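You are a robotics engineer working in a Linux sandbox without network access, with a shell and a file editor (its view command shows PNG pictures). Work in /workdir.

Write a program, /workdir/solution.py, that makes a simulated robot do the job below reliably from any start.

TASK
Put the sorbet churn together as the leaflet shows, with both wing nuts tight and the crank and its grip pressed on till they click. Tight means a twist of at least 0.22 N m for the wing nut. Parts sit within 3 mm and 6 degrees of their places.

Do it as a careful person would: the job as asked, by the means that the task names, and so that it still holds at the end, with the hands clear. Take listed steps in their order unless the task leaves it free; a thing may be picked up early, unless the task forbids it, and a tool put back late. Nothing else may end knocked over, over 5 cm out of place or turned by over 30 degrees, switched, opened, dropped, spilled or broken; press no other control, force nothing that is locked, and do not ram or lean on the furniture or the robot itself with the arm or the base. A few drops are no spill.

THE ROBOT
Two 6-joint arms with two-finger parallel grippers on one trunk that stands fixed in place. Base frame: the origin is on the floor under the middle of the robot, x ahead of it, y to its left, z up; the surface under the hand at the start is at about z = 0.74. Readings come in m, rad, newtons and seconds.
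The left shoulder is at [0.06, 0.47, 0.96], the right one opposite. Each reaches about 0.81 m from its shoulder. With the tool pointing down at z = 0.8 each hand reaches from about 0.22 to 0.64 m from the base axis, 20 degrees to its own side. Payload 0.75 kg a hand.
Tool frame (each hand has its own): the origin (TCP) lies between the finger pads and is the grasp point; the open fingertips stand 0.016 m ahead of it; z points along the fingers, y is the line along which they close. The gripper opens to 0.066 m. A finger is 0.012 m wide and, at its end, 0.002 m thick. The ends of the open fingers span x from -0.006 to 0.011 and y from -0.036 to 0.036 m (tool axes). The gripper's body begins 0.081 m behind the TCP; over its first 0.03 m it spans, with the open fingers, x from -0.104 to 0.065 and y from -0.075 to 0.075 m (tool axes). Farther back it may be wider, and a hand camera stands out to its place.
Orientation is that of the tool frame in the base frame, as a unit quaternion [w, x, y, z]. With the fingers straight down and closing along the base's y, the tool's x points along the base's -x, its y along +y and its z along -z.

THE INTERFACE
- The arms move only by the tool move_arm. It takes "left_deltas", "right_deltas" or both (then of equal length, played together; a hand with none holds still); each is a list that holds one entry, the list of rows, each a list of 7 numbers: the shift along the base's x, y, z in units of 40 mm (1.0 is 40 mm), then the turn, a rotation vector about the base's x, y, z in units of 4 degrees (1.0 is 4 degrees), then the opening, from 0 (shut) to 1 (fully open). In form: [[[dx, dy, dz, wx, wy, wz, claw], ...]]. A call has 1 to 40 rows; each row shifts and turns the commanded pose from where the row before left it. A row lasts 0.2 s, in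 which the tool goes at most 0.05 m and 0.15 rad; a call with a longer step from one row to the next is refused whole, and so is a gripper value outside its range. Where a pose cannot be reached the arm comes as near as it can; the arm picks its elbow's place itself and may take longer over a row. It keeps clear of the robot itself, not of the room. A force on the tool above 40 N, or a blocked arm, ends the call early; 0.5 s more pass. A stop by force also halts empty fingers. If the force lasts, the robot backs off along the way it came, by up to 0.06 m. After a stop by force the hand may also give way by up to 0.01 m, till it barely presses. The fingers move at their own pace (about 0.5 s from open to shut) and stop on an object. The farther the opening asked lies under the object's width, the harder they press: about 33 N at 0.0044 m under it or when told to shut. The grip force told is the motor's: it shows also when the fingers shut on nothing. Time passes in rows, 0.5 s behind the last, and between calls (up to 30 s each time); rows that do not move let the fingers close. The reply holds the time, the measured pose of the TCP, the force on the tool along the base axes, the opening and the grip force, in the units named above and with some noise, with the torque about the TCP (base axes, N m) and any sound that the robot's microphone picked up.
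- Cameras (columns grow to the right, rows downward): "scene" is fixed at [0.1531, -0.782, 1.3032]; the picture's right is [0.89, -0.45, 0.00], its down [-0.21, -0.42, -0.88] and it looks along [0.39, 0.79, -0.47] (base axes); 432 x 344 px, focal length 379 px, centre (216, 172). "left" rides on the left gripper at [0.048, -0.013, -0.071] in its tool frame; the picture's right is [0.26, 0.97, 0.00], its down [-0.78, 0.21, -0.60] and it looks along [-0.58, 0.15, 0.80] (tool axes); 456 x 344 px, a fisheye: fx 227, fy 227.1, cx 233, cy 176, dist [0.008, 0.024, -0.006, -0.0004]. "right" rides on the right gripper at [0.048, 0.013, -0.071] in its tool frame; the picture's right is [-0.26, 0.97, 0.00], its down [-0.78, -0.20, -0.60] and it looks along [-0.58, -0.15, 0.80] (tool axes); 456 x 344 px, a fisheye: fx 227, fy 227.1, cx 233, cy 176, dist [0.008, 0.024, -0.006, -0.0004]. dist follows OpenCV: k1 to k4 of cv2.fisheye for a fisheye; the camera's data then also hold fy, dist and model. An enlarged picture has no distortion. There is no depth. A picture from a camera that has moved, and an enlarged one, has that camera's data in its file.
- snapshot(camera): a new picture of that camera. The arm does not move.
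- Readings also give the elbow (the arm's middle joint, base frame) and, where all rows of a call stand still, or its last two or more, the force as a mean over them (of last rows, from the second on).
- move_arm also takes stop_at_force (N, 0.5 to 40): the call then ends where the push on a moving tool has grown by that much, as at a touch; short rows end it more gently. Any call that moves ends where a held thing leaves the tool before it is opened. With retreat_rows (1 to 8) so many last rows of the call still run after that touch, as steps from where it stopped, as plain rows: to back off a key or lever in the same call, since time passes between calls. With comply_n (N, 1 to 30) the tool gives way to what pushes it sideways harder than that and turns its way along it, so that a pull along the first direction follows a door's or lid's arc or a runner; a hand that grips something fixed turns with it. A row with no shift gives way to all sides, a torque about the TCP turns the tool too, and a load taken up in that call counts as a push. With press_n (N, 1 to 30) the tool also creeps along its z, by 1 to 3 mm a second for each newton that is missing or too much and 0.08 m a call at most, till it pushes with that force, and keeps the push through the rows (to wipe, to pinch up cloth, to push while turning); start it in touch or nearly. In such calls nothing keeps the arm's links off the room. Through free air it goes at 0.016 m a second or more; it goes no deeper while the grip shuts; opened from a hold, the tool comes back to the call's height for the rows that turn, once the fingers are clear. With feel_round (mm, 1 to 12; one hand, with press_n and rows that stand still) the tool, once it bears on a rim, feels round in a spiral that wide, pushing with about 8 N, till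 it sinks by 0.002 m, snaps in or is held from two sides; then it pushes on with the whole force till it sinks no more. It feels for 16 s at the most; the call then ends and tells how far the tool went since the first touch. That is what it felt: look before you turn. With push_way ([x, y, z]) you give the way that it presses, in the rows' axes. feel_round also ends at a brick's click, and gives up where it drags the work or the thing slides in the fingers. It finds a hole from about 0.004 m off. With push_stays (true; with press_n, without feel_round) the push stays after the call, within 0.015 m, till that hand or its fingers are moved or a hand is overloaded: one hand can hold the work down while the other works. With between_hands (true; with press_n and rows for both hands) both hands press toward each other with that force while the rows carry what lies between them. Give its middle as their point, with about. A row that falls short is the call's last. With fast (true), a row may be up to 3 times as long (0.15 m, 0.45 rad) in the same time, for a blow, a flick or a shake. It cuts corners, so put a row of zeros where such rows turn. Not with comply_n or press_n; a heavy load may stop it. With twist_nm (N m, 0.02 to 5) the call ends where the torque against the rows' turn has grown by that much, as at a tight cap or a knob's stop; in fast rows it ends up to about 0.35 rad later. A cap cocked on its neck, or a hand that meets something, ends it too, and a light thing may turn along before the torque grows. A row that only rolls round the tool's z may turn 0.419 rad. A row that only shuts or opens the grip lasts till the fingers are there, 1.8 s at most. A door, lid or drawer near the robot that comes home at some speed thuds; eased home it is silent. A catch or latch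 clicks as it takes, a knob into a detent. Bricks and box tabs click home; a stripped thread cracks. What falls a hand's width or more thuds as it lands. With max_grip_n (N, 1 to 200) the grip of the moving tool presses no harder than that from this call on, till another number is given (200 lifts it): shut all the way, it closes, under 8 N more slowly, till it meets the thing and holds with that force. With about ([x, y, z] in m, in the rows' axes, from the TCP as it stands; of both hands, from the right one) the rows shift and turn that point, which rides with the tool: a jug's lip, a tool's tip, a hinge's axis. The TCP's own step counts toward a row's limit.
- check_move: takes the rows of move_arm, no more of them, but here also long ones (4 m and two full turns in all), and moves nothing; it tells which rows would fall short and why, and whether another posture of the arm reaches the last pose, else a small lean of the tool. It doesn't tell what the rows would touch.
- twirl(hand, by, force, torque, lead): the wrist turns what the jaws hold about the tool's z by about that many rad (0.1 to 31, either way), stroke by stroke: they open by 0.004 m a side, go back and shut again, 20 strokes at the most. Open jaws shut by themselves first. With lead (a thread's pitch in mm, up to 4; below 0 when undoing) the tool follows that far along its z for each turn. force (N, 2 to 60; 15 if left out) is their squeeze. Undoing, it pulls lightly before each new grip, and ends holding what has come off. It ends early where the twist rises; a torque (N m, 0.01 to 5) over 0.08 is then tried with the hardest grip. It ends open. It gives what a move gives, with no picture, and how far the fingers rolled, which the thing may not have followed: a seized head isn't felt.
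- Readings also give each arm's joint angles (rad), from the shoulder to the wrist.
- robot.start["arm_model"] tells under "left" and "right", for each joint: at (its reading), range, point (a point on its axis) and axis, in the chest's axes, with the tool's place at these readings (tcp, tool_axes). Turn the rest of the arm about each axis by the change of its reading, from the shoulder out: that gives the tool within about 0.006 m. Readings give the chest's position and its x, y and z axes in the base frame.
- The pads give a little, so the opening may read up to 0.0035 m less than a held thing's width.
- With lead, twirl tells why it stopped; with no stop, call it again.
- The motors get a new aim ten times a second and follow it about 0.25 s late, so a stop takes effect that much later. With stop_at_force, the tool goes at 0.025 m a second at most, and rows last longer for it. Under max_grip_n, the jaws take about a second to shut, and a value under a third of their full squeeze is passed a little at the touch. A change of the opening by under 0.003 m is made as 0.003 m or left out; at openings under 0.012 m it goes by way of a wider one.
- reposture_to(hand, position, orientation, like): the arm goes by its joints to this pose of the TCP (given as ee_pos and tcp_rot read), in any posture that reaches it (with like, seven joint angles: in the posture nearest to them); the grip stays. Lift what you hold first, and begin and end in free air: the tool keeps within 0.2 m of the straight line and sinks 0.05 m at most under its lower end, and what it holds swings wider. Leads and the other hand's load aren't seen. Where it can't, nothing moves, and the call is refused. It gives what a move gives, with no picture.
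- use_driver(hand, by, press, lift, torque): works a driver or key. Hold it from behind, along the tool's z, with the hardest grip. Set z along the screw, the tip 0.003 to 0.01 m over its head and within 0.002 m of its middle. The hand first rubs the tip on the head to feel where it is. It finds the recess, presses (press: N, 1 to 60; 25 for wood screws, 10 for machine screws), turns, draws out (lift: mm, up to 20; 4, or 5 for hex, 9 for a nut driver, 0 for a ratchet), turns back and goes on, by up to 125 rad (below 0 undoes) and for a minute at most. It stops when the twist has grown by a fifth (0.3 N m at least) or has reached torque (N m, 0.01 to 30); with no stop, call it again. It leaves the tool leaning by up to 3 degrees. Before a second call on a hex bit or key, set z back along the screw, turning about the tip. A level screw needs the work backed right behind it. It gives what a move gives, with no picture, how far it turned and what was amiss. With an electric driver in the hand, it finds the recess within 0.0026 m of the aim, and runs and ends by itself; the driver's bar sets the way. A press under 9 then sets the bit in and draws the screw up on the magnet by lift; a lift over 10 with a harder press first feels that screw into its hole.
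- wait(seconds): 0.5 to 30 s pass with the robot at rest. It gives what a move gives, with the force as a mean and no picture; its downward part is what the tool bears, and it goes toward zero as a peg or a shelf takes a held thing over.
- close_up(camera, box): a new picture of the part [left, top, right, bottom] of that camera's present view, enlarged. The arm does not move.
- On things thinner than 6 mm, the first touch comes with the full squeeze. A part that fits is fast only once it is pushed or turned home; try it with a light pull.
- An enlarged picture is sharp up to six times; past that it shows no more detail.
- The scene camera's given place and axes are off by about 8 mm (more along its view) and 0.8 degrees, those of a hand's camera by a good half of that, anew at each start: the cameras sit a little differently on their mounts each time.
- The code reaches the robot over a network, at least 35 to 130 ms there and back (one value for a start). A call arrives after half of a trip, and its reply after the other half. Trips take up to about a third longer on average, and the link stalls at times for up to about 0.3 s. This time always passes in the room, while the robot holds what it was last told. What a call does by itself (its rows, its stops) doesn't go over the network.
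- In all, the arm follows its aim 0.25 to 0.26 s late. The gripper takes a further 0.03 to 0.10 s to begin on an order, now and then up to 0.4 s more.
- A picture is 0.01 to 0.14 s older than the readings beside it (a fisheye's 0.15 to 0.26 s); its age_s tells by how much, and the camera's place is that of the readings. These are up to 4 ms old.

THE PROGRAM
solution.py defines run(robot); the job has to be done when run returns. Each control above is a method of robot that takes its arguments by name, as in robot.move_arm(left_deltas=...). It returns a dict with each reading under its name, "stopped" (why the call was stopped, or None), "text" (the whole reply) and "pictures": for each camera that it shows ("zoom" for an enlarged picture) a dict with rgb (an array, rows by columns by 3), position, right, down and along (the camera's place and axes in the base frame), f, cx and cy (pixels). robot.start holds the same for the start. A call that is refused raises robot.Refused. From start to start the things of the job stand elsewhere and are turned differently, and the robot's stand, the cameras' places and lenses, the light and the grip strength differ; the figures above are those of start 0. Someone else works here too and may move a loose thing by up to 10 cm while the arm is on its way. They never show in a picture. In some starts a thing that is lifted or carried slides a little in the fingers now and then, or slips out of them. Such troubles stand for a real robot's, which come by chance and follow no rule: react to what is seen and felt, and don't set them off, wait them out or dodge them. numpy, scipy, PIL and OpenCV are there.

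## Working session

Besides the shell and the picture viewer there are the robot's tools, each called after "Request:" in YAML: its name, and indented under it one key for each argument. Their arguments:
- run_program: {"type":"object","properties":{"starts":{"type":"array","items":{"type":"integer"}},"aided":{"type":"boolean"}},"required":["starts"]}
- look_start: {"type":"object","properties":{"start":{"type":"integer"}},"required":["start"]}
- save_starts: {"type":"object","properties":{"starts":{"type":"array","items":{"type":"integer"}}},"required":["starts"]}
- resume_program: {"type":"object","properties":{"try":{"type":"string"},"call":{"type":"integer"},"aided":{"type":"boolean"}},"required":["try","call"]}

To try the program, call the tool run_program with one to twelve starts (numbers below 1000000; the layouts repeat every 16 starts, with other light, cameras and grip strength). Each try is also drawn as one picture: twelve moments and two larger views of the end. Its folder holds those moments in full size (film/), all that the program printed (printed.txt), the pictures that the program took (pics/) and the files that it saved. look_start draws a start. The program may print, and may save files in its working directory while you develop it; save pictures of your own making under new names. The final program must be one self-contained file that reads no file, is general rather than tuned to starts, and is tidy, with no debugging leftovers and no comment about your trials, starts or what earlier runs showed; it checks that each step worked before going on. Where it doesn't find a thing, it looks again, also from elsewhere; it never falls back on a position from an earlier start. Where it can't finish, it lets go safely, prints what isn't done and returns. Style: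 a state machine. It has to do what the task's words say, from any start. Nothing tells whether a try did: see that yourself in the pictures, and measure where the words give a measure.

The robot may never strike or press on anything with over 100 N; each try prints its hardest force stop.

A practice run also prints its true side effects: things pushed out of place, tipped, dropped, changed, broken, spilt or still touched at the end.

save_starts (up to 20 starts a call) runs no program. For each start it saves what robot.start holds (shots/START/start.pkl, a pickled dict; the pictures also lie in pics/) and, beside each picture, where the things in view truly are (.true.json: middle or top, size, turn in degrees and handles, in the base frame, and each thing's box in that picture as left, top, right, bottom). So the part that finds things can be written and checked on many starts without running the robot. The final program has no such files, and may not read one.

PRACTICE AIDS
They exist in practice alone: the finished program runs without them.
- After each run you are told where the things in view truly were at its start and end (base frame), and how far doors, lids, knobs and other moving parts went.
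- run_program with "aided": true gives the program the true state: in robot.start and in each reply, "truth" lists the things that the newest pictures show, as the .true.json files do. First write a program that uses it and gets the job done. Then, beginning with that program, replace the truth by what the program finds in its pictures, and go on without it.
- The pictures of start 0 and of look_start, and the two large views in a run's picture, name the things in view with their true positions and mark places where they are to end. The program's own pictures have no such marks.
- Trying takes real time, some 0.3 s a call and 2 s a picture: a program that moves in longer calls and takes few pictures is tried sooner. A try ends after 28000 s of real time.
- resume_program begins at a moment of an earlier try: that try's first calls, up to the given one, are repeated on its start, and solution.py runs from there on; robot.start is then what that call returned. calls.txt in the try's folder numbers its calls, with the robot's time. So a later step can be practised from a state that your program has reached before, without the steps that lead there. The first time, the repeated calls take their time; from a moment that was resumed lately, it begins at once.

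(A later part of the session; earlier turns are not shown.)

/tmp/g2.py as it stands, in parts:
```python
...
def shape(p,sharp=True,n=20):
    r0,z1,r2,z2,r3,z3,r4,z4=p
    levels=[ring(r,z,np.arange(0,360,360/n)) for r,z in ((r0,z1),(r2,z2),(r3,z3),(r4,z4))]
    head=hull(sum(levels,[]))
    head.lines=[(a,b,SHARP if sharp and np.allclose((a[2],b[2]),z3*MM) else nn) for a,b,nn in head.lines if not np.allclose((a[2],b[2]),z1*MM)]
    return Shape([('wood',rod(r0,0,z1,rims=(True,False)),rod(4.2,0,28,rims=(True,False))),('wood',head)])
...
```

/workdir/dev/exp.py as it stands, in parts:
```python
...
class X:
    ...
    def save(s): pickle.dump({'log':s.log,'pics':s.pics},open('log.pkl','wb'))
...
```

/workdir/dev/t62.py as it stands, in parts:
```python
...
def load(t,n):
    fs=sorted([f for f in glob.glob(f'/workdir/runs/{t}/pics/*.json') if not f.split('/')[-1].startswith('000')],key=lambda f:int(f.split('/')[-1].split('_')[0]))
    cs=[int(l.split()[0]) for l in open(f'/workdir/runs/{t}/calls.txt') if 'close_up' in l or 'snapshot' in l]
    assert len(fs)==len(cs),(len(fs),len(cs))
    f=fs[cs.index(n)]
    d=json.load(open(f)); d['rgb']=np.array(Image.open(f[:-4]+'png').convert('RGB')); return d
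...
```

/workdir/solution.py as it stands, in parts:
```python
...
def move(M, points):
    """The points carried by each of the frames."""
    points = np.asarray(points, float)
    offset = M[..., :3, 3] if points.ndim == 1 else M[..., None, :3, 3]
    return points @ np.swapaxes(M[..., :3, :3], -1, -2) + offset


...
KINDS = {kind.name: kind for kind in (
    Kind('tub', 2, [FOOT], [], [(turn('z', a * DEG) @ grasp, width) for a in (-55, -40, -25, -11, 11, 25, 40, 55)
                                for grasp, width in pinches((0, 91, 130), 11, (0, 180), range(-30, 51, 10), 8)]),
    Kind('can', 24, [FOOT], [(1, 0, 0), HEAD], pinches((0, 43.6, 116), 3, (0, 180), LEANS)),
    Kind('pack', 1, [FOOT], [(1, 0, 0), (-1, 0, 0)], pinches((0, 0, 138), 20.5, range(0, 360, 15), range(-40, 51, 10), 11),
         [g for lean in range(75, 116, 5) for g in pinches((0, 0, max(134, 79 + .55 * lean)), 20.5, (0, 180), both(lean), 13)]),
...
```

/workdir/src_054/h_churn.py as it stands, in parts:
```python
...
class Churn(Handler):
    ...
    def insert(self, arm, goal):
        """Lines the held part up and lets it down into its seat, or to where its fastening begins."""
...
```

```bash
cd /workdir; cat src/i_job.py; grep -n "nut" src/b_shapes.py src/c_vision.py src/e_plan.py src/g_hands.py
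```

```text
# --------------------------------------------------------------------------------------------------------- job

ORDER = ('can', 'pack', 'dasher', 'lid', 'bridge', 'bush', 'nut', 'crank', 'grip')
FASTENING = {'nut': 'screw', 'crank': 'click', 'grip': 'click'}
PATIENCE = 8


class Job:
    """The state machine. Each state is a method that returns the name of the next one."""

    def __init__(self, robot):
        self.churn, self.state, self.move = Churn(robot), 'survey', None
        self.trouble, self.mishaps, self.freed, self.turns = None, collections.Counter(), set(), 0

    @property
    def arm(self):
        return self.churn.arms[self.move.hand]

    @property
    def part(self):
        return self.move and self.move.part

    def step(self):
        try:
            self.state = getattr(self, self.state)()
        except (Trouble, ValueError) as trouble:
            print(f'{self.state}: {trouble}')
            self.trouble = trouble
            self.mishaps[self.part] += 1
            self.state = 'recover' if self.mishaps[self.part] < PATIENCE else 'finish'

    def survey(self):
        self.churn.survey(self.churn.calibrate())
        return 'choose'

    def choose(self):
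        """Picks the next step of the leaflet."""
        churn = self.churn
        churn.search()
        if not any(churn.inside(part) for part in churn.standing()) and not churn.tub_is_handy():
            return 'draw_tub'
        churn.reserved, crank = np.zeros((0, 3)), churn.named('crank')[0]
        if crank.fast and abs(churn.askew(crank)) > 3 * DEG and self.turns < 7:
            self.move = Move(0, crank, 'right', None, None, crank.pose, True)
            return 'square'
        for name in ORDER:
            parts = [part for part in churn.named(name) if not part.fitted]
            for part in parts:
                if part.fast or name not in FASTENING and churn.sits(part):
                    part.fitted = True
                    return 'choose'
                if name in FASTENING and churn.is_started(part) and (name == 'nut' or self.mishaps[part] % 3 < 2):
                    self.move = Move(0, part, 'right', None, None, part.pose, True)
                    return 'screw' if name == 'nut' else 'push_home'
            if parts:
                moves = [churn.plan(part) for part in parts]
                if all(move.cost == np.inf for move in moves):
                    moves += [churn.plan(other, early=True) for other in churn.crowding(parts)]
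                return self.begin(moves)
        return 'finish'

    def begin(self, moves):
        self.move = min(moves, key=lambda move: move.cost)
        if self.move.cost == np.inf:
            if self.mishaps[self.part]:
                self.churn.look_over(self.part)
            raise Lost(self.part, 'seems to lie where no hand can move it')
        return 'adjust' if self.move.is_goal and self.churn.needs_shifting(self.part) else 'pick'

    def draw_tub(self):
        """Draws the tub nearer; first moves what stands in its way, and what it would hem in."""
        churn = self.churn
        plan = churn.plan_draw()
        churn.reserve(*plan[1:])
        parts = churn.in_the_way()
        if parts:
            wide = [part for part in parts if part.name in ('can', 'lid')]
            moves = [churn.plan(part, early=True) for part in wide]
            if all(move.cost == np.inf for move in moves):
                moves += [churn.plan(part, early=True) for part in parts if part not in wide]
            return self.begin(moves)
        for part in [part for part in churn.hemmed_in() if part not in self.freed]:
            self.freed.add(part)
            way = churn.plan(part, early=True)
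            if way.cost < np.inf:
                return self.begin([way])
        churn.draw(*plan)
        return 'choose'

    def pick(self):
        arm = self.churn.use(self.move.hand, self.part.middle)
        self.churn.pick(arm, self.part, self.move.grasp, self.move.width, self.churn.lift(self.part))
        return 'insert' if self.move.is_goal else 'put_back' if self.part.has_fallen else 'set_down'

    def set_down(self):
        self.churn.set_down(self.churn.use(self.move.hand, self.move.pose[:3, 3]), self.move.pose)
        return 'choose'

    def insert(self):
        self.churn.insert(self.arm, self.churn.choose_seat(self.arm))
        return FASTENING.get(self.part.name, 'let_go')

    def adjust(self):
        self.churn.adjust(self.churn.use(self.move.hand, self.part.middle), self.part, self.move.grasp, self.move.width)
        return 'let_go'

    def screw(self):
        churn, nut = self.churn, self.part
        if self.arm.load:
            churn.start_nut(self.arm)
        churn.screw(self.arm, nut)
        nut.fast = True
        nut.put(churn.seated(nut))
        self.arm.rise(HOVER)
        self.arm.grip(OPEN)
        churn.find_tub(self.arm)
        return 'choose'

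    def click(self):
        self.part.fast = self.churn.click(self.arm)
        if not self.part.fast and not self.churn.has_caught(self.arm):
            raise Trouble(f'the {self.part.name} has missed its seat')
        return 'let_go'

    def push_home(self):
        self.part.fast = self.churn.push_home(self.part)
        if not self.part.fast:
            raise Trouble(f'the {self.part.name} does not click')
        return 'check'

    def square(self):
        self.turns += 1
        self.churn.square_crank(self.part)
        return 'check'

    def let_go(self):
        self.churn.release(self.arm)
        self.arm.grip(OPEN)
        return 'check'

    def check(self):
        self.churn.check(self.part)
        if not self.churn.sits(self.part) and not self.churn.needs_shifting(self.part):
            raise Trouble(f'the {self.part.name} is beside its place')
        return 'choose'

    def recover(self):
        """Frees the hands, and finds out where things are."""
        churn, part = self.churn, self.part
        for arm in churn.arms.values():
            if arm.load and (arm.load.part is churn.tub or arm.load.part.fast):
                self.trouble = Lost(arm.unload())
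                arm.relax()
            elif arm.load and not arm.load.fills(arm.gap):
                self.trouble = Lost(arm.unload())
            churn.back_out(arm)
        if not churn.surveyed:
            return 'survey'
        if isinstance(self.trouble, Lost):
            churn.find_again(self.trouble.part)
        elif part in churn.standing() and part.name in FASTENING and churn.inside(part):
            churn.find_again(part)
        if not (part and self.arm.load):
            return 'choose'
        churn.feel(self.arm)
        again = self.move.is_goal and self.mishaps[part] % 3 and not isinstance(self.trouble, Misgrasp)
        return 'insert' if again else 'put_back'

    def put_back(self):
        self.churn.put_back(self.churn.use(self.move.hand))
        self.churn.find_tub(self.arm)
        return 'choose'

    def finish(self):
        """Sets down what a hand still holds, takes the hands clear and tells what is not done."""
        churn = self.churn
        for arm in sorted(churn.arms.values(), key=lambda arm: not arm.load):
            if arm.load and (arm.load.part is churn.tub or arm.load.part.fast or not arm.load.fills(arm.gap)):
                arm.unload()
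            for action in (churn.back_out, churn.put_back, churn.lower, churn.park):
                try:
                    if arm.load or action in (churn.back_out, churn.park):
                        action(arm)
                except (Trouble, ValueError) as trouble:
                    print(f'finish: {trouble}')
        undone = [part.name for name in ORDER for part in churn.named(name) if not part.fitted]
        print('Not fitted: ' + ', '.join(undone) if undone else 'The churn is put together.')


def run(robot):
    job = Job(robot)
    while job.state:
        job.step()
src/b_shapes.py:167:def nut_shape():
src/b_shapes.py:189:    'tub': tub_shape(), 'pack': pack_shape(), 'nut': nut_shape(), 'grip': grip_shape(), 'dasher': dasher_shape(),
src/b_shapes.py:274:    Kind('nut', 2, [FOOT], [(.4, 1, -.1), HEAD], pinches((0, 0, 11), 20, (0,), (0,), 10),
```

```bash
cd /workdir; for k in 112 113 114 115 116 117 118 119 120 121 122 123; do d=runs/054_start$k; echo $k $(stat -c '%w %y' $d | cut -c12-19,48-55) $(ls -lt --time-style=+%T $d/pics | sed -n '2p;$p' | awk '{print $6}') $(wc -l < $d/calls.txt); done; nproc; cat runs/054_start120/printed.txt; cat runs/054_start123/printed.txt;  cat runs/054_start121/printed.txt; tail -42 runs/054_start123/calls.txt | cut -c1-150; ls runs/054_start123
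```

```text
112 10:34:3611:04:32 00:00:00 00:00:00 598
113 10:34:3911:35:27 00:00:00 00:00:00 1350
114 10:34:3711:31:34 00:00:00 00:00:00 1260
115 10:33:4111:26:32 00:00:00 00:00:00 1106
116 10:34:4111:31:58 00:00:00 00:00:00 1260
117 10:34:0811:28:24 00:00:00 00:00:00 1214
118 10:33:4111:28:41 00:00:00 00:00:00 1186
119 10:34:1011:26:59 00:00:00 00:00:00 1150
120 10:33:4011:41:38 00:00:00 00:00:00 1507
121 10:34:0910:46:19 00:00:00 00:00:00 186
122 10:33:4011:29:10 00:00:00 00:00:00 1208
123 10:34:1111:43:20 00:00:00 00:00:00 1683
2
insert: the nut does not sit in the fingers as it should
insert: the nut does not sit in the fingers as it should
insert: the nut does not sit in the fingers as it should
pick: the nut has slipped out of the fingers
recover: the nut is not to be found
choose: the nut is not to be found
choose: the nut is not to be found
choose: the nut is not to be found
Not fitted: nut, crank, grip
pick: the bush is not where it was
pick: the nut has slipped out of the fingers
recover: the nut is not to be found
choose: the nut is not to be found
choose: the nut is not to be found
choose: the nut is not to be found
choose: the nut is not to be found
choose: the nut is not to be found
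choose: the nut is not to be found
Not fitted: nut, nut, crank, grip
pick: the lid is not where it was
set_down: the right arm has no clear way
put_back: there is no place to set the lid down
put_back: there is no place to set the lid down
put_back: there is no place to set the lid down
put_back: there is no place to set the lid down
put_back: there is no place to set the lid down
put_back: there is no place to set the lid down
finish: there is no place to set the lid down
Not fitted: can, pack, pack, pack, pack, dasher, lid, bridge, bush, nut, nut, crank, grip
1642 2276.9 s move_arm
1643 2281.7 s move_arm
1644 2282.7 s wait
1645 2282.8 s snapshot
1646 2285.0 s move_arm
1647 2286.0 s wait
1648 2286.1 s snapshot
1649 2288.5 s move_arm
1650 2289.5 s wait
1651 2289.5 s snapshot
1652 2292.0 s move_arm
1653 2293.1 s wait
1654 2293.1 s snapshot
1655 2297.4 s move_arm
1656 2301.0 s move_arm
1657 2302.1 s wait
1658 2302.1 s close_up
1659 2305.2 s move_arm
1660 2306.2 s wait
1661 2306.2 s close_up
1662 2309.4 s move_arm
1663 2310.5 s wait
1664 2310.7 s close_up
1665 2312.2 s move_arm
1666 2313.3 s wait
1667 2313.3 s close_up
1668 2317.6 s move_arm
1669 2318.7 s wait
1670 2318.7 s close_up
1671 2321.7 s move_arm
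1672 2322.8 s wait
1673 2322.8 s close_up
1674 2325.1 s move_arm
1675 2326.1 s wait
1676 2326.2 s close_up
1677 2328.2 s move_arm
1678 2329.2 s wait
1679 2329.3 s close_up
1680 2332.3 s move_arm
1681 2333.4 s wait
1682 2333.4 s close_up
1683 2336.6 s move_arm
calls.txt
film
film.png
pics
printed.txt
solution.py
```

```bash
cd /workdir; sed -n 160,290p src/b_shapes.py; cat src/g_hands.py
```

```text
    hollow = rod(55.3, 0, 114.5, -CAP / MM, (False, False))
    for z in (0, 114.5):
        arc = np.array(ring(55.3, z, facets)) * MM
        body.lines += [(a, b, SHARP) for a, b in zip(arc, arc[1:])]
    return Shape([('blue', body, hollow), ('pale', rod(10.1, 114.5, 148.2))])


def nut_shape():
    wing = ((6.8, 3.8), (20.5, 9), (20.5, 22), (6.8, 17.3))
    return Shape([('metal', rod(10, 0, 16.2), bore(4.2, 0, 16.2))]
                 + [('metal', hull([(k * x, y, z) for y in both(2.7) for x, z in wing])) for k in both(1)])


def grip_shape():
    head = hull([p for r, z in ((11.8, 27.3), (14.5, 41), (13, 50), (6.9, 55)) for p in ring(r, z, np.arange(7.5, 360, 15))])
    head.lines = [(a, b, SHARP if np.allclose((a[2], b[2]), 50 * MM) else normals)
                  for a, b, normals in head.lines if max(a[2], b[2]) > 28 * MM]
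    return Shape([('wood', rod(11.8, 0, 27.3, rims=(True, False)), rod(4.2, 0, 28, rims=(True, False))), ('wood', head)])


def dasher_shape():
    return Shape([('metal', rod(4.5, 0, 8)), ('metal', rod(6.85, 8, 181)), ('metal', box(both(4.2), both(4.2), (181, 197.5)))]
                 + [('pale', box((k * 29.5, k * 39.5), both(6), (12.5, 106))) for k in both(1)]
                 + [('pale', box(both(29.5), both(3.5), (z - 5.7, z + 5.7))) for z in (21, 60, 99)])


STUD, CAP, PIN, NECK = .112, .068, .072, .168
STUDS = np.outer(both(STUD), (1, 0, 0))
SHAPES = {
    'tub': tub_shape(), 'pack': pack_shape(), 'nut': nut_shape(), 'grip': grip_shape(), 'dasher': dasher_shape(),
    'can': Shape([('metal', rod(45, 0, 128), bore(42.2, 4, 128)), ('metal', bore(9.2, 4, 14), bore(6, 4, 14))]),
    'lid': Shape([('metal', rod(41, 0, 8, rims=(True, False)), rod(7.4, 0, 30, rims=(True, False))),
                  ('metal', rod(47, 8, 12), rod(7.4, 0, 30, rims=(False, False))),
                  ('metal', rod(15, 12, 30), bore(7.4, 0, 30))]),
    'bridge': Shape([('green', box(both(128), both(18), (0, 12)), rod(11, 0, 12),
                      *[rod(4.5, 0, 12, k * STUD / MM) for k in both(1)])]
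                    + [('green', box((k * 34.5, k * 77.5), both(2.8), (12, 17.5))) for k in both(1)]),
    'bush': Shape([('yellow', rod(10, 0, 10, rims=(True, False)), rod(7.3, 0, 22, rims=(True, False))),
                   ('yellow', rod(16, 10, 22), bore(7.3, 0, 22))]),
    'crank': Shape([('red', box(both(12.8), both(12.8), (0, 16.5)), box(both(5), both(5), (0, 16.5))),
                    ('red', box((12.8, 81.5), both(7.8), (0, 8.3))), ('metal', rod(3.85, 8.3, 35, PIN / MM))]),
}


def finger_shape():
    tip, neck, base, root = ([(x, y, z) for x in xs for y in ys] for xs, ys, z in (
        ((-5.2, 6), (1, 3.2), 17), ((-20, 21), (6.5, 22), -38), ((-28, 33), (8, 25), -53), ((-24, 26), (8, 25), -80)))
    return Shape([('dark', hull(tip + neck)), ('dark', hull(neck + base + root))], 7 * MM)


FINGER, OPEN = finger_shape(), .066
BODY = Shape([('dark', box(both(22), both(75), (-105, -78))), ('dark', box((38, 65), both(24), (-90, -64))),
              ('dark', box((-104, 40), both(32), (-235, -84)))], 20 * MM)


def fingers(tool, gap):
    """The two fingers of a tool as (shape, pose)."""
    return [(FINGER, tool @ np.diag([1., k, 1, 1]) @ shift(y=gap / 2)) for k in both(1)]


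# ------------------------------------------------------------------------------------------------------- parts

def lying(shape, down):
    """The pose of a shape that rests, over the origin, on the face of its hull that is nearest to facing down."""
    normals = ConvexHull(shape.points).equations[:, :3]
    normal = normals[(normals @ unit(np.array(down, float))).argmax()]
    pose = frame(Rotation.align_vectors([-UP], [normal])[0].as_matrix())
    points = move(pose, shape.points)
    return shift(*-(points.min(0) + points.max(0))[:2] / 2, -points[:, 2].min()) @ pose


def pinches(point, width, azimuths, leans, reach=6):
    """Grasps as (tool in the part's frame, width) that close level on a point (mm), from above or leaning.

    The point lies `reach` mm ahead of the TCP. At azimuth 0 the fingers close along the part's y.
    """
    return [(frame(p=np.array(point) * MM) @ turn('z', a * DEG) @ turn('y', -lean * DEG) @ DOWN @ shift(z=-reach * MM),
             width * MM) for a in azimuths for lean in leans]


class Kind:
    """What parts of one sort share: shape, turns about z that leave it alike, ways to rest and grasps.

    Rough grasps serve only to move it over the table, and poor ones only where no other will do. A part that swings
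    is left to hang upright in the fingers.
    """

    def __init__(self, name, symmetry, usual, other, grasps, rough=(), poor=(), swings=False):
        self.name, self.shape, self.swings = name, SHAPES[name], swings
        self.alike = turn('z', np.arange(symmetry) * 2 * np.pi / symmetry)
        self.rests = [lying(self.shape, down) for down in usual + other]
        self.usual = self.rests[:len(usual)]
        self.grasps, self.widths = (np.array(column) for column in zip(*grasps, *rough, *poor))
        self.fitting = np.arange(len(self.grasps)) < len(grasps)
        self.poor = np.arange(len(self.grasps)) >= len(grasps) + len(rough)

    def yaws(self, rest):
        """The turns on the table under which a resting part looks different."""
        period = 360 / len(self.alike) if abs(rest[2, 2]) > .99 else 360
        return np.arange(0, period, min(15, .3 / self.shape.radius) if period > 15 else 15) * DEG


FOOT, HEAD, LEANS = (0, 0, -1), (0, 0, 1), range(-35, 56, 5)
KINDS = {kind.name: kind for kind in (
    Kind('tub', 2, [FOOT], [], [(turn('z', a * DEG) @ grasp, width) for a in (-55, -40, -25, -11, 11, 25, 40, 55)
                                for grasp, width in pinches((0, 91, 130), 11, (0, 180), range(-30, 51, 10), 8)]),
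    Kind('can', 24, [FOOT], [(1, 0, 0), HEAD], pinches((0, 43.6, 116), 3, (0, 180), LEANS)),
    Kind('pack', 1, [FOOT], [(1, 0, 0), (-1, 0, 0)], pinches((0, 0, 138), 20.5, range(0, 360, 15), range(-40, 51, 10), 11),
         [g for lean in range(75, 116, 5) for g in pinches((0, 0, max(134, 79 + .55 * lean)), 20.5, (0, 180), both(lean), 13)]),
    Kind('dasher', 2, [(0, 1, 0)], [], pinches((0, 0, NECK / MM), 13, (90,), range(-130, 131, 5), 13.5), swings=True),
    Kind('lid', 24, [FOOT], [HEAD], pinches((0, 0, 22), 30, (0,), LEANS, 9)),
    Kind('bridge', 2, [FOOT], [HEAD, (0, 1, 0)],
         [g for x in (0, -12, -26, 26) for g in pinches((x, 0, 7), 36, (0,), LEANS[:-2], 12)]),
    Kind('bush', 24, [FOOT], [HEAD, (1, 0, -.5)], pinches((0, 0, 17), 32, (0,), LEANS, 12)),
    Kind('nut', 2, [FOOT], [(.4, 1, -.1), HEAD], pinches((0, 0, 11), 20, (0,), (0,), 10),
         pinches((0, 0, 10), 20, (0, -20, 20), LEANS, 10) + pinches((0, 0, 15), 41, (90,), LEANS, 10),
         pinches((0, 0, 10), 20, (-40, 40), LEANS[-4:], 10) + pinches((17.5, 0, 15), 5.4, (0, 180), LEANS[-4:], 13)),
    Kind('crank', 1, [FOOT, (.07, 1, 0), (.07, -1, 0)], [HEAD], pinches((0, 0, 8), 26, (0, 180), LEANS, 11),
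         pinches((PIN / MM, 0, 25), 8, (90, 270), range(-135, 136, 5), 10)
         + [(shift(z=8.2 * MM) @ turn('x', a * np.pi / 2) @ turn('z', b) @ grasp, width) for a in both(1) for b in (0, np.pi)
            for grasp, width in pinches((0, 0, 0), 16.5, (0,), LEANS, 9)]),
    Kind('grip', 8, [(1, 0, -.05)], [FOOT], pinches((0, 0, 24), 22.5, (0,), range(-90, 91, 5), 9),
         [(shift(z=27.5 * MM) @ turn('x', np.pi / 2) @ turn('z', a) @ grasp, width) for a in (0, np.pi)
          for grasp, width in pinches((0, 0, 0), 55, (0,), range(-20, 25, 5), 11)],
         [(shift(z=20 * MM) @ turn('x', np.pi / 2) @ grasp, width)
          for grasp, width in pinches((0, 0, 0), 23.5, (70, 110, 250, 290), LEANS[-7:], 9)]))}


# ---------------------------------------------------------------------------------------------------- handling

NEARLY, IN_HAND = (4, 4, 1.5, .5, .5, 5), (1.5, 1, 1.5, 2, 4, 3)
TWISTS, SLIDES = (0, -11, 11), np.array((6, 12, 18, -6, -12)) * MM
AXLE, SPARE = .07, 14 * MM


class Load:
    """A part in a hand: its pose in the tool's frame and its width between the fingers."""

    def __init__(self, part, pose, width):
        self.part, self.pose, self.width = part, pose, width

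    def fills(self, gap):
        return max(self.width - 4.5 * MM, .5 * MM) < gap < self.width + 2.5 * MM

    def swung(self, degrees):
        """The poses that the part has if it pivots between the finger pads."""
        return shift(z=.012) @ turn('y', np.array(degrees) * DEG) @ shift(z=-.012) @ self.pose

    def guesses(self, tool, widest):
        """Rounds of poses that the part may have, swung by up to `widest` degrees.

        One that hangs by a round shaft may also have twisted and slid.
        """
        twists, slides = (TWISTS, SLIDES) if self.part.hangs else ((0,), ())
        swung = tool @ self.swung(sorted(range(-widest, widest + 1, 5), key=abs))
        poses = (swung[:, None] @ turn('z', np.array(twists) * DEG)).reshape(-1, 4, 4)
        return poses[:len(twists)], poses[len(twists):], *(poses @ shift(z=-slide) for slide in slides)


class Handler(Bench):
    """Picks parts up, sets them down and draws the tub over the table."""

    def __init__(self, robot):
        super().__init__(robot)
        self.reserved = np.zeros((0, 3))

    def measure(self, part, rounds, spread, pictures, about=None, least=None):
        """The pose of a part in pictures, or None. The guesses are tried round by round, till one fits well."""
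        fits, least = [], LEAST_QUALITY[part.name] if least is None else least
        for guesses in rounds:
            fits += [Fit(part.shape, guess, doubt(guess, spread, about), pictures, self.others(part)) for guess in guesses]
            best = max(fits, key=lambda fit: fit.quality)
            if best.quality > least + .1:
                break
        return best.pose if best.quality > least else None

    def sight(self, arm, part, spread=NEARLY, spins=()):
        """Measures a standing part with one camera. A part that has been hard to take may show less clearly."""
        picture = arm.look(move(part.pose, part.shape.points) + self.rng.uniform(-.01, .01, part.shape.points.shape))
        pose = self.measure(part, ([part.pose], part.pose @ turn('z', np.array(spins) * DEG)), spread, [picture],
                            least=LEAST_QUALITY[part.name] - .035 * min(len(part.failed[1:]), 3))
        if pose is None:
            raise Lost(part)
        part.put(pose)

    def take(self, arm, part, grasp, width):
        """Shuts the fingers on a part, after a last look at it."""
        arm.spread = width + OPENING
        arm.claw = min(arm.spread / OPEN, 1.)
        self.travel(arm, inverse(arm.hand, backed(part.pose @ grasp, HOVER)))
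        part.failed.append((arm.hand, part.pose @ grasp))
        self.sight(arm, part)
        tool = part.pose @ grasp
        tool = nudged(tool, np.r_[0, 0, 0, np.cross(tool[:3, 1], unit(tool[:3, 1] * (1, 1, 0)))])
        tool = raised(tool, max(part.skin[:, 2].min() + 2 * MM - move(tool, FINGER_POINTS)[:, 2].min(), 0))
        for height in (.035, .018, .007):
            arm.reach(raised(tool, height))
        arm.settle(tool, close=.9 * MM)
        if norm(arm.miss(tool)[:3] * (1, 1, .7)) > 4 * MM:
            raise Trouble(f'the fingers did not get to the {part.name}')
        if arm.force[2] > 10:
            arm.ease()
        arm.grip(0)
        uncentred = offset(np.eye(4), inv(arm.tool) @ tool) * (1, 0, 1, 0, 1, 0)
        load = Load(part, nudged(np.eye(4), uncentred) @ inv(tool) @ part.pose, width)
        if not load.fills(arm.gap):
            raise Trouble(f'the fingers did not get the {part.name}') if len(part.failed) % 2 else Lost(part)
        part.failed.pop()
        arm.load = load

    def pick(self, arm, part, grasp, width, lift):
        self.take(arm, part, grasp, width)
        arm.rise(lift)
        if part.hangs:
            self.dangle(arm)
        self.feel(arm)

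    @staticmethod
    def dangle(arm):
        """Slackens the grip by degrees, so that the part swings nearly upright, and tightens it again."""
        for squeeze in (18, 12, 8, 6, 4, 200):
            arm.play(np.array([arm.aim] * 5), max_grip_n=squeeze)
        arm.load.pose = max(arm.load.swung(range(-180, 180)), key=lambda pose: (arm.tool @ pose)[2, 2])

    def feel(self, arm):
        """Measures how a part sits in the fingers, with that hand's camera."""
        load, tool = arm.load, arm.tool
        picture = arm.look(move(tool @ load.swung((-10, 10)), load.part.shape.points).reshape(-1, 3))
        rounds = load.guesses(tool, 45 if load.part.hangs else 35)
        pose = self.measure(load.part, rounds, IN_HAND, [picture], tool @ shift(z=.012))
        if pose is not None:
            load.pose = inv(tool) @ pose

    def release(self, arm):
        """Opens the fingers and lifts them off."""
        arm.unload()
        arm.grip(arm.spread)
        arm.rise(HOVER)

    def set_down(self, arm, pose):
        part = arm.load.part
        self.travel(arm, inverse(arm.hand, raised(pose @ inv(arm.load.pose), HOVER)))
        self.feel(arm)
        tool = pose @ inv(arm.load.pose)
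        for height in (.025, .007):
            arm.reach(raised(tool, height))
        arm.line(raised(tool, -3 * MM))
        self.release(arm)
        part.put(pose)
        self.sight(arm, part)

    def put_back(self, arm):
        """Sets the held part down wherever the hand can."""
        load = arm.load
        places, waste = self.stops(load.part)
        poses = (places[:, None] @ load.part.kind.alike).reshape(-1, 4, 4)
        costs = self.room().cost(arm.hand, poses @ inv(load.pose), load.width + OPENING, HOVER)
        if costs.min(initial=np.inf) == np.inf:
            raise Trouble(f'there is no place to set the {load.part.name} down')
        self.set_down(arm, poses[(costs + np.repeat(waste, len(load.part.kind.alike))).argmin()])

    def lower(self, arm):
        """Lowers the held part straight down till it bears on something, and lets go."""
        for _ in range(5):
            arm.press(3)
        self.release(arm)

    def stops(self, part):
        """Free places on the table for a part, and a cost for each that favours leaving wide spaces whole."""
        empty = self.bare & (self.room(part).heights < TABLE + MM) & (self.from_reserved(part) > .012)
        free = cv2.distanceTransform(np.uint8(empty), cv2.DIST_L2, 5) * Room.STEP
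        reach = np.min([norm(Room.PLACES - shoulder[:2]) for shoulder in SHOULDER.values()], 0)
        poses = []
        for rest in part.kind.usual + [np.eye(4)] * (part.name == 'grip'):
            outline = thinned(move(rest, part.shape.points) * (1, 1, 0), .008)
            cells = (free > np.ptp(outline, axis=0)[:2].min() / 2 + SPARE) & (reach > .27) & (reach < .68)
            spots = shift(*Room.PLACES[::2, ::2][cells[::2, ::2]].T, TABLE)
            for yaw in np.arange(0, 2 * np.pi if len(part.kind.yaws(rest)) > 1 else .1, np.pi / 6):
                fitting = spots[free.flat[Room.cell(move(spots @ turn('z', yaw), outline))].min(-1) > SPARE]
                while len(fitting):
                    spot = fitting[(free + .05 * reach).flat[Room.cell(fitting[:, :2, 3])].argmin()]
                    poses.append(spot @ turn('z', yaw) @ rest)
                    fitting = fitting[norm((fitting - spot)[:, :2, 3]) > .07]
        poses = np.array(poses).reshape(-1, 4, 4)
        return poses, 8 * np.minimum(free.flat[Room.cell(move(poses, part.shape.middle))], .1)

    # ---- the tub

    def tub_goal(self):
        """Where both arms reach into the tub, and the right hand stands upright over both studs."""
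        x = max(self.front + .095, .38)
        reach = min(.5 + (x - .38) / 2, .53)
        way = np.array([x - SHOULDER['right'][0], 0])
        way[1] = np.sqrt(reach ** 2 - way[0] ** 2)
        now = heading(self.tub.pose[:, 0])
        return shift(*SHOULDER['right'][:2] + way, TABLE) @ turn('z', now + wrap(heading(way) + np.pi / 2 - now, np.pi))

    def tub_is_handy(self):
        studs = move(self.tub.pose, STUDS)
        miss = offset(self.tub.pose, self.tub_goal())
        return norm(studs[:, :2] - SHOULDER['right'][:2]).max() < .547 and norm(miss[:2]) < .025 and miss[0] < .015

    def ghosts(self, slack=.012):
        """The tub's skin at the places round its goal where it may come to stand."""
        skin = move(self.tub_goal() @ inv(self.tub.pose), self.tub.skin)
        return [skin + (x, y, 0) for x, y in itertools.product(both(slack), repeat=2)]

    def hemmed_in(self):
        """The parts that no hand could take once the tub stands at its goal."""
        room = Room(self.arms, self.ground, self.ghosts())
        return [part for part in self.standing(self.tub)
                if grasp_costs(room, part.kind, part.pose[None], HOVER)[0].min() == np.inf]

    def tub_way(self, grip, goal):
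        """The poses by which the tub, led by a point of its rim, comes to its goal: it trails like a cart."""
        axle = shift(*-AXLE * unit(grip[:2])) @ turn('z', heading(grip))
        start, end = self.tub.pose @ axle, goal @ axle
        way, first = end[:2, 3] - start[:2, 3], heading(start[:, 0])
        course = first + wrap(heading(way) - first) if norm(way) > .012 else first
        marks = np.array([(*start[:2, 3], first), (*start[:2, 3], course), (*end[:2, 3], course),
                          (*end[:2, 3], course + wrap(heading(end[:, 0]) - course))])
        length = np.r_[0, np.cumsum(norm(np.diff(marks, axis=0) * (1, 1, .16)) + 1e-9)]
        x, y, yaw = (np.interp(np.linspace(0, length[-1], 40), length, column) for column in marks.T)
        return shift(x, y, TABLE) @ turn('z', yaw) @ inv(axle), length[-1] / 39

    def plan_draw(self):
        """The hand, the grasp and the tub's poses of the pull that brings it nearest to its goal."""
        tub, goal, plans = self.tub, self.tub_goal(), []
        room = Room(self.arms, self.ground, [tub.skin])
        grasps = (tub.kind.alike[:, None] @ tub.kind.grasps).reshape(-1, 4, 4)
        for hand in HANDS:
            costs = room.cost(hand, tub.pose @ grasps, tub.kind.widths[0] + OPENING, HOVER)
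            for grasp, cost in zip(grasps[costs < np.inf], costs[costs < np.inf]):
                poses, step = self.tub_way(grasp[:3, 3], goal)
                q = inverse(hand, poses @ grasp)
                good = within(q, .08) & (q[:, 4] > .3) & within(inverse(hand, raised(poses @ grasp, HOVER)), .03)
                done = int(np.cumprod(good & (abs(np.diff(q, axis=0, prepend=q[:1])).max(1) < .2)).sum())
                if done > 3:
                    left = norm(offset(poses[done - 1], goal) * (1, 1, 1, 0, 0, .1))
                    stretch = max(1.2 - q[:done, 2].min(), 0)
                    plans.append((left + .35 * step * done + .004 * cost + .12 * stretch, hand, grasp, poses[:done]))
        if not plans:
            raise Trouble('no hand can draw the tub')
        return min(plans, key=lambda plan: plan[0])[1:]

    def reserve(self, grasp, poses):
        """Notes the space that the tub and the hand that draws it pass through."""
        goal = self.tub_goal()
        sweep = np.r_[poses, [nudged(poses[-1], k * offset(poses[-1], goal)) for k in np.linspace(0, 1, 20)]]
        tub = thinned(move(inv(self.tub.pose), self.tub.skin), 6 * MM)
        tub[:, 2] = np.where(norm(tub[:, :2]) < .1, 0, .095)
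        tools = np.r_[poses @ grasp, backed(poses[[0, -1]] @ grasp, HOVER)]
        self.reserved = np.r_[move(sweep, tub).reshape(-1, 3), move(tools, hand_points(.03)).reshape(-1, 3)]

    def from_reserved(self, part):
        """How far each cell lies from the reserved space, as far as that is low enough to matter to a part."""
        outside = np.ones(Room.CELLS, np.uint8)
        outside.flat[Room.cell(self.reserved[self.reserved[:, 2] < part.skin[:, 2].max() + .015])] = 0
        return cv2.distanceTransform(outside, cv2.DIST_L2, 5) * Room.STEP

    def in_the_way(self):
        return [part for part in self.standing(self.tub)
                if not part.fitted and self.from_reserved(part).flat[Room.cell(part.skin)].min() < SPARE]

    def crowding(self, parts):
        """Reserves the space round some parts, and returns the others that stand in it."""
        self.reserved = np.concatenate([part.middle * (1, 1, 0) + lattice(both(50), both(50), (0, 0), 4) for part in parts])
        return [part for part in self.in_the_way() if part not in parts]

    def draw(self, hand, grasp, poses):
        """Draws the tub along in short steps, lifting a little so that it does not tip."""
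        arm, tub = self.use(hand), self.tub
        self.take(arm, tub, grasp, tub.kind.widths[0])
        marks, lift, stops = list(poses @ grasp), .016, 0
        for _ in range(110):
            step = arm.miss(marks[0]) * (1, 1, 0, 0, 0, 1)
            length = norm(step * (1, 1, 1, .1, .1, .1))
            if length < (.014 if len(marks) > 1 else .006):
                marks.pop(0)
            else:
                try:
                    arm.line(raised(arm.tool, lift) if lift else nudged(arm.tool, step * min(1, .014 / length)), .033)
                    lift = 0
                except Stop:
                    lift, stops = .016 + SAG, stops + 1
            if not marks or stops > 4:
                break
        arm.relax()
        self.release(arm)
        tub.put(flat(tub.pose))
        self.find_tub(arm)

    def find_tub(self, arm):
        """Measures the tub anew; what stands in it has gone along."""
        (built, whole), before = self.built(), self.tub.pose
        riders = [part for part in self.standing() if part in built or self.inside(part)]
        for distance, x, y in ((.32, -.4, -.4), (.42, -.1, -.7), (.36, -.7, -.1)):
            self.aim(arm, move(before, whole.middle), distance, np.array([x, y * SIDE[arm.hand], 1]))
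            if arm.claw < 1 and not arm.load:
                arm.grip(OPEN)
            picture = arm.look()
            pose = self.spot_tub(whole, picture, ON_TABLE)
            if pose is not None:
                fit = Fit(whole, pose, doubt(pose, ON_TABLE), [picture, arm.look(move(pose, whole.points))], self.others(*built))
                if fit.quality > LEAST_QUALITY['tub']:
                    for part in riders:
                        part.put(fit.pose @ inv(before) @ part.pose)
                    return
        raise Lost(self.tub)
```

```bash
cd /workdir; cat > dev/t70.py <<'E'
import json,glob,re,sys,numpy as np,cv2
from PIL import Image
out=[]
for run,P in (('054_start123',(0.451,-0.533,.749)),('054_start120',(0.56,-0.368,.75))):
    c=[]
    for f in sorted(glob.glob(f'runs/{run}/pics/*.json'),key=lambda f:int(re.findall(r'/(\d+)_',f)[-1]))[-130:]:
        d=json.load(open(f))
        if 'zoom' not in f: continue
        try:
            v=np.array(P)-d['position']; z=v@np.array(d['along']); u=d['cx']+d['f']*(v@np.array(d['right']))/z; w=d['cy']+d['f']*(v@np.array(d['down']))/z
        except Exception as e: print(d.keys()); break
        im=Image.open(f[:-5]+'.png')
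        if z>0 and 0<u<im.size[0] and 0<w<im.size[1] and d['f']>500: c.append((f,im))
    print(run,[f.split('/')[-1] for f,_ in c])
    row=[np.array(im.convert('RGB').resize((330,260))) for _,im in c[:4]]
    row+=[np.zeros((260,330,3),np.uint8)]*(4-len(row)); out.append(np.hstack(row))
Image.fromarray(np.vstack(out)).save('v/a.png')
E
python3 dev/t70.py; python3 - <<'E'
import sys; sys.path.insert(0,'/workdir')
import solution as s, numpy as np
k=s.KINDS['nut']
for r in k.rests: print(np.round(r[2,:3],2), np.round(s.move(r,k.shape.middle),4))
E
sed -n '/def find_again/,/^    def [a-z]*(/p' src/h_churn.py; sed -n '/def route/,/^def /p' src/e_plan.py | head -70
```

```text
054_start123 ['1343_zoom.json', '1357_zoom.json', '1413_zoom.json', '1422_zoom.json', '1479_zoom.json', '1488_zoom.json', '1542_zoom.json', '1551_zoom.json', '1605_zoom.json', '1611_zoom.json', '1665_zoom.json', '1674_zoom.json', '1727_zoom.json', '1739_zoom.json']
054_start120 ['1211_zoom.json', '1234_zoom.json', '1278_zoom.json']
[0. 0. 1.] [0.    0.    0.011]
[-0.44 -0.89  0.14] [-0.002  -0.0015  0.0115]
[-0.  0. -1.] [-0.     0.     0.011]
    def find_again(self, part):
        """Looks for a part that is not where it was: in its seat if it may be there, else round about."""
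        if part is self.tub or norm((part.pose - self.seated(part))[:2, 3]) < .04:
            self.find_tub(self.use('left' if self.arms['right'].load else 'right'))
            if part is self.tub or self.find_in_churn(part) or part.fast or part.fitted:
                return
        near = part.middle * (1, 1, 0) + UP * TABLE
        part.put(None)
        self.search(near)
    def route(self, hand, start, goal, points, rng):
        """Joint angles from start to goal that keep clear, by way of raised postures if need be; or None."""
        ends = forward(hand, np.array([start, goal]))

        def leg(a, b):
            return np.linspace(a, b, int(abs(b - a).max() / .025) + 2)

        def free(a, b):
            q = leg(a, b)
            corners = move(forward(hand, q), points[::40])
            away = np.min([norm(corners - move(end, points[::40])).max(1) for end in ends], 0)
            q, away = q[away > .012], away[away > .012]
            return not len(q) or self.clear(hand, q, points, np.digitize(away, (.035, .08))).all()

        def vias(q):
            lifts = np.outer(np.arange(0, 1, .12), (0, -1, .2, 0, .6, 0))
            ups = inverse(hand, raised(forward(hand, q), np.arange(.04, .25, .04)))
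            loose = np.abs(rng.normal(0, .6, (25, 1))) * lifts[5] + rng.normal(0, .2, (25, 6))
            tried = np.clip(np.r_[q + lifts, ups[within(ups)], q + loose], np.minimum(Q_LOW, q), np.maximum(Q_HIGH, q))
            return [via for via in tried if free(q, via)]

        if free(start, goal):
            return leg(start, goal)
        ways = sorted(((start, a, b, goal) for a, b in itertools.product(vias(start), vias(goal))),
                      key=lambda way: norm(np.diff(way, axis=0) * (1, 1, .8, .4, .5, .2)).sum())
        for way in ways[:400]:
            if free(way[1], way[2]):
                return np.concatenate([leg(a, b) for a, b in zip(way, way[1:])])
        return None

    def vantages(self, arm, target, distance, direction, cone, rng, count=4000):
        """Joint angles from which the camera sees the target over its fingers, and how far each strays from the wish."""
        towards = unit(direction + cone * rng.normal(0, .6, (count, 3)))
        length = distance * np.exp(rng.normal(0, .15, count))
        sight = turn('x', .07 * SIDE[arm.hand]) @ turn('y', -.3)
        tools = (frame(p=target + towards * length[:, None]) @ turn('z', heading(towards)) @ turn('y', slant(towards)) @ DOWN
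                 @ turn('z', rng.uniform(-np.pi, np.pi, count)) @ inv(sight) @ shift(*-arm.calibration.mount[:3, 3]))
        q = inverse(arm.hand, tools)
        ray = target + towards[:, None] * np.arange(.03, distance * .7, .008)[:, None]
        k = np.flatnonzero(within(q, .1) & (abs(q[:, 3]) < 1.5) & (q[:, 4] > .3))
        k = k[self.clear(arm.hand, q[k], hand_points(OPEN), 2)]
        if len(k) < 10 and cone < 1:
            return self.vantages(arm, target, 1.1 * distance, direction, 1.5 * cone, rng)
        if not len(k):
            raise Trouble(f'the {arm.hand} camera has no place to look from')
        blocked = (ray[k, :, 2] < self.heights.flat[self.cell(ray[k])]).any(1)
        return q[k], (norm(towards[k] - unit(direction)) / cone) ** 2 + (np.log(length[k] / distance) / .25) ** 2 + 6 * blocked


Move = collections.namedtuple('Move', 'cost part hand grasp width pose is_goal')


def grasp_costs(room, kind, poses, rise, wanted=True):
```

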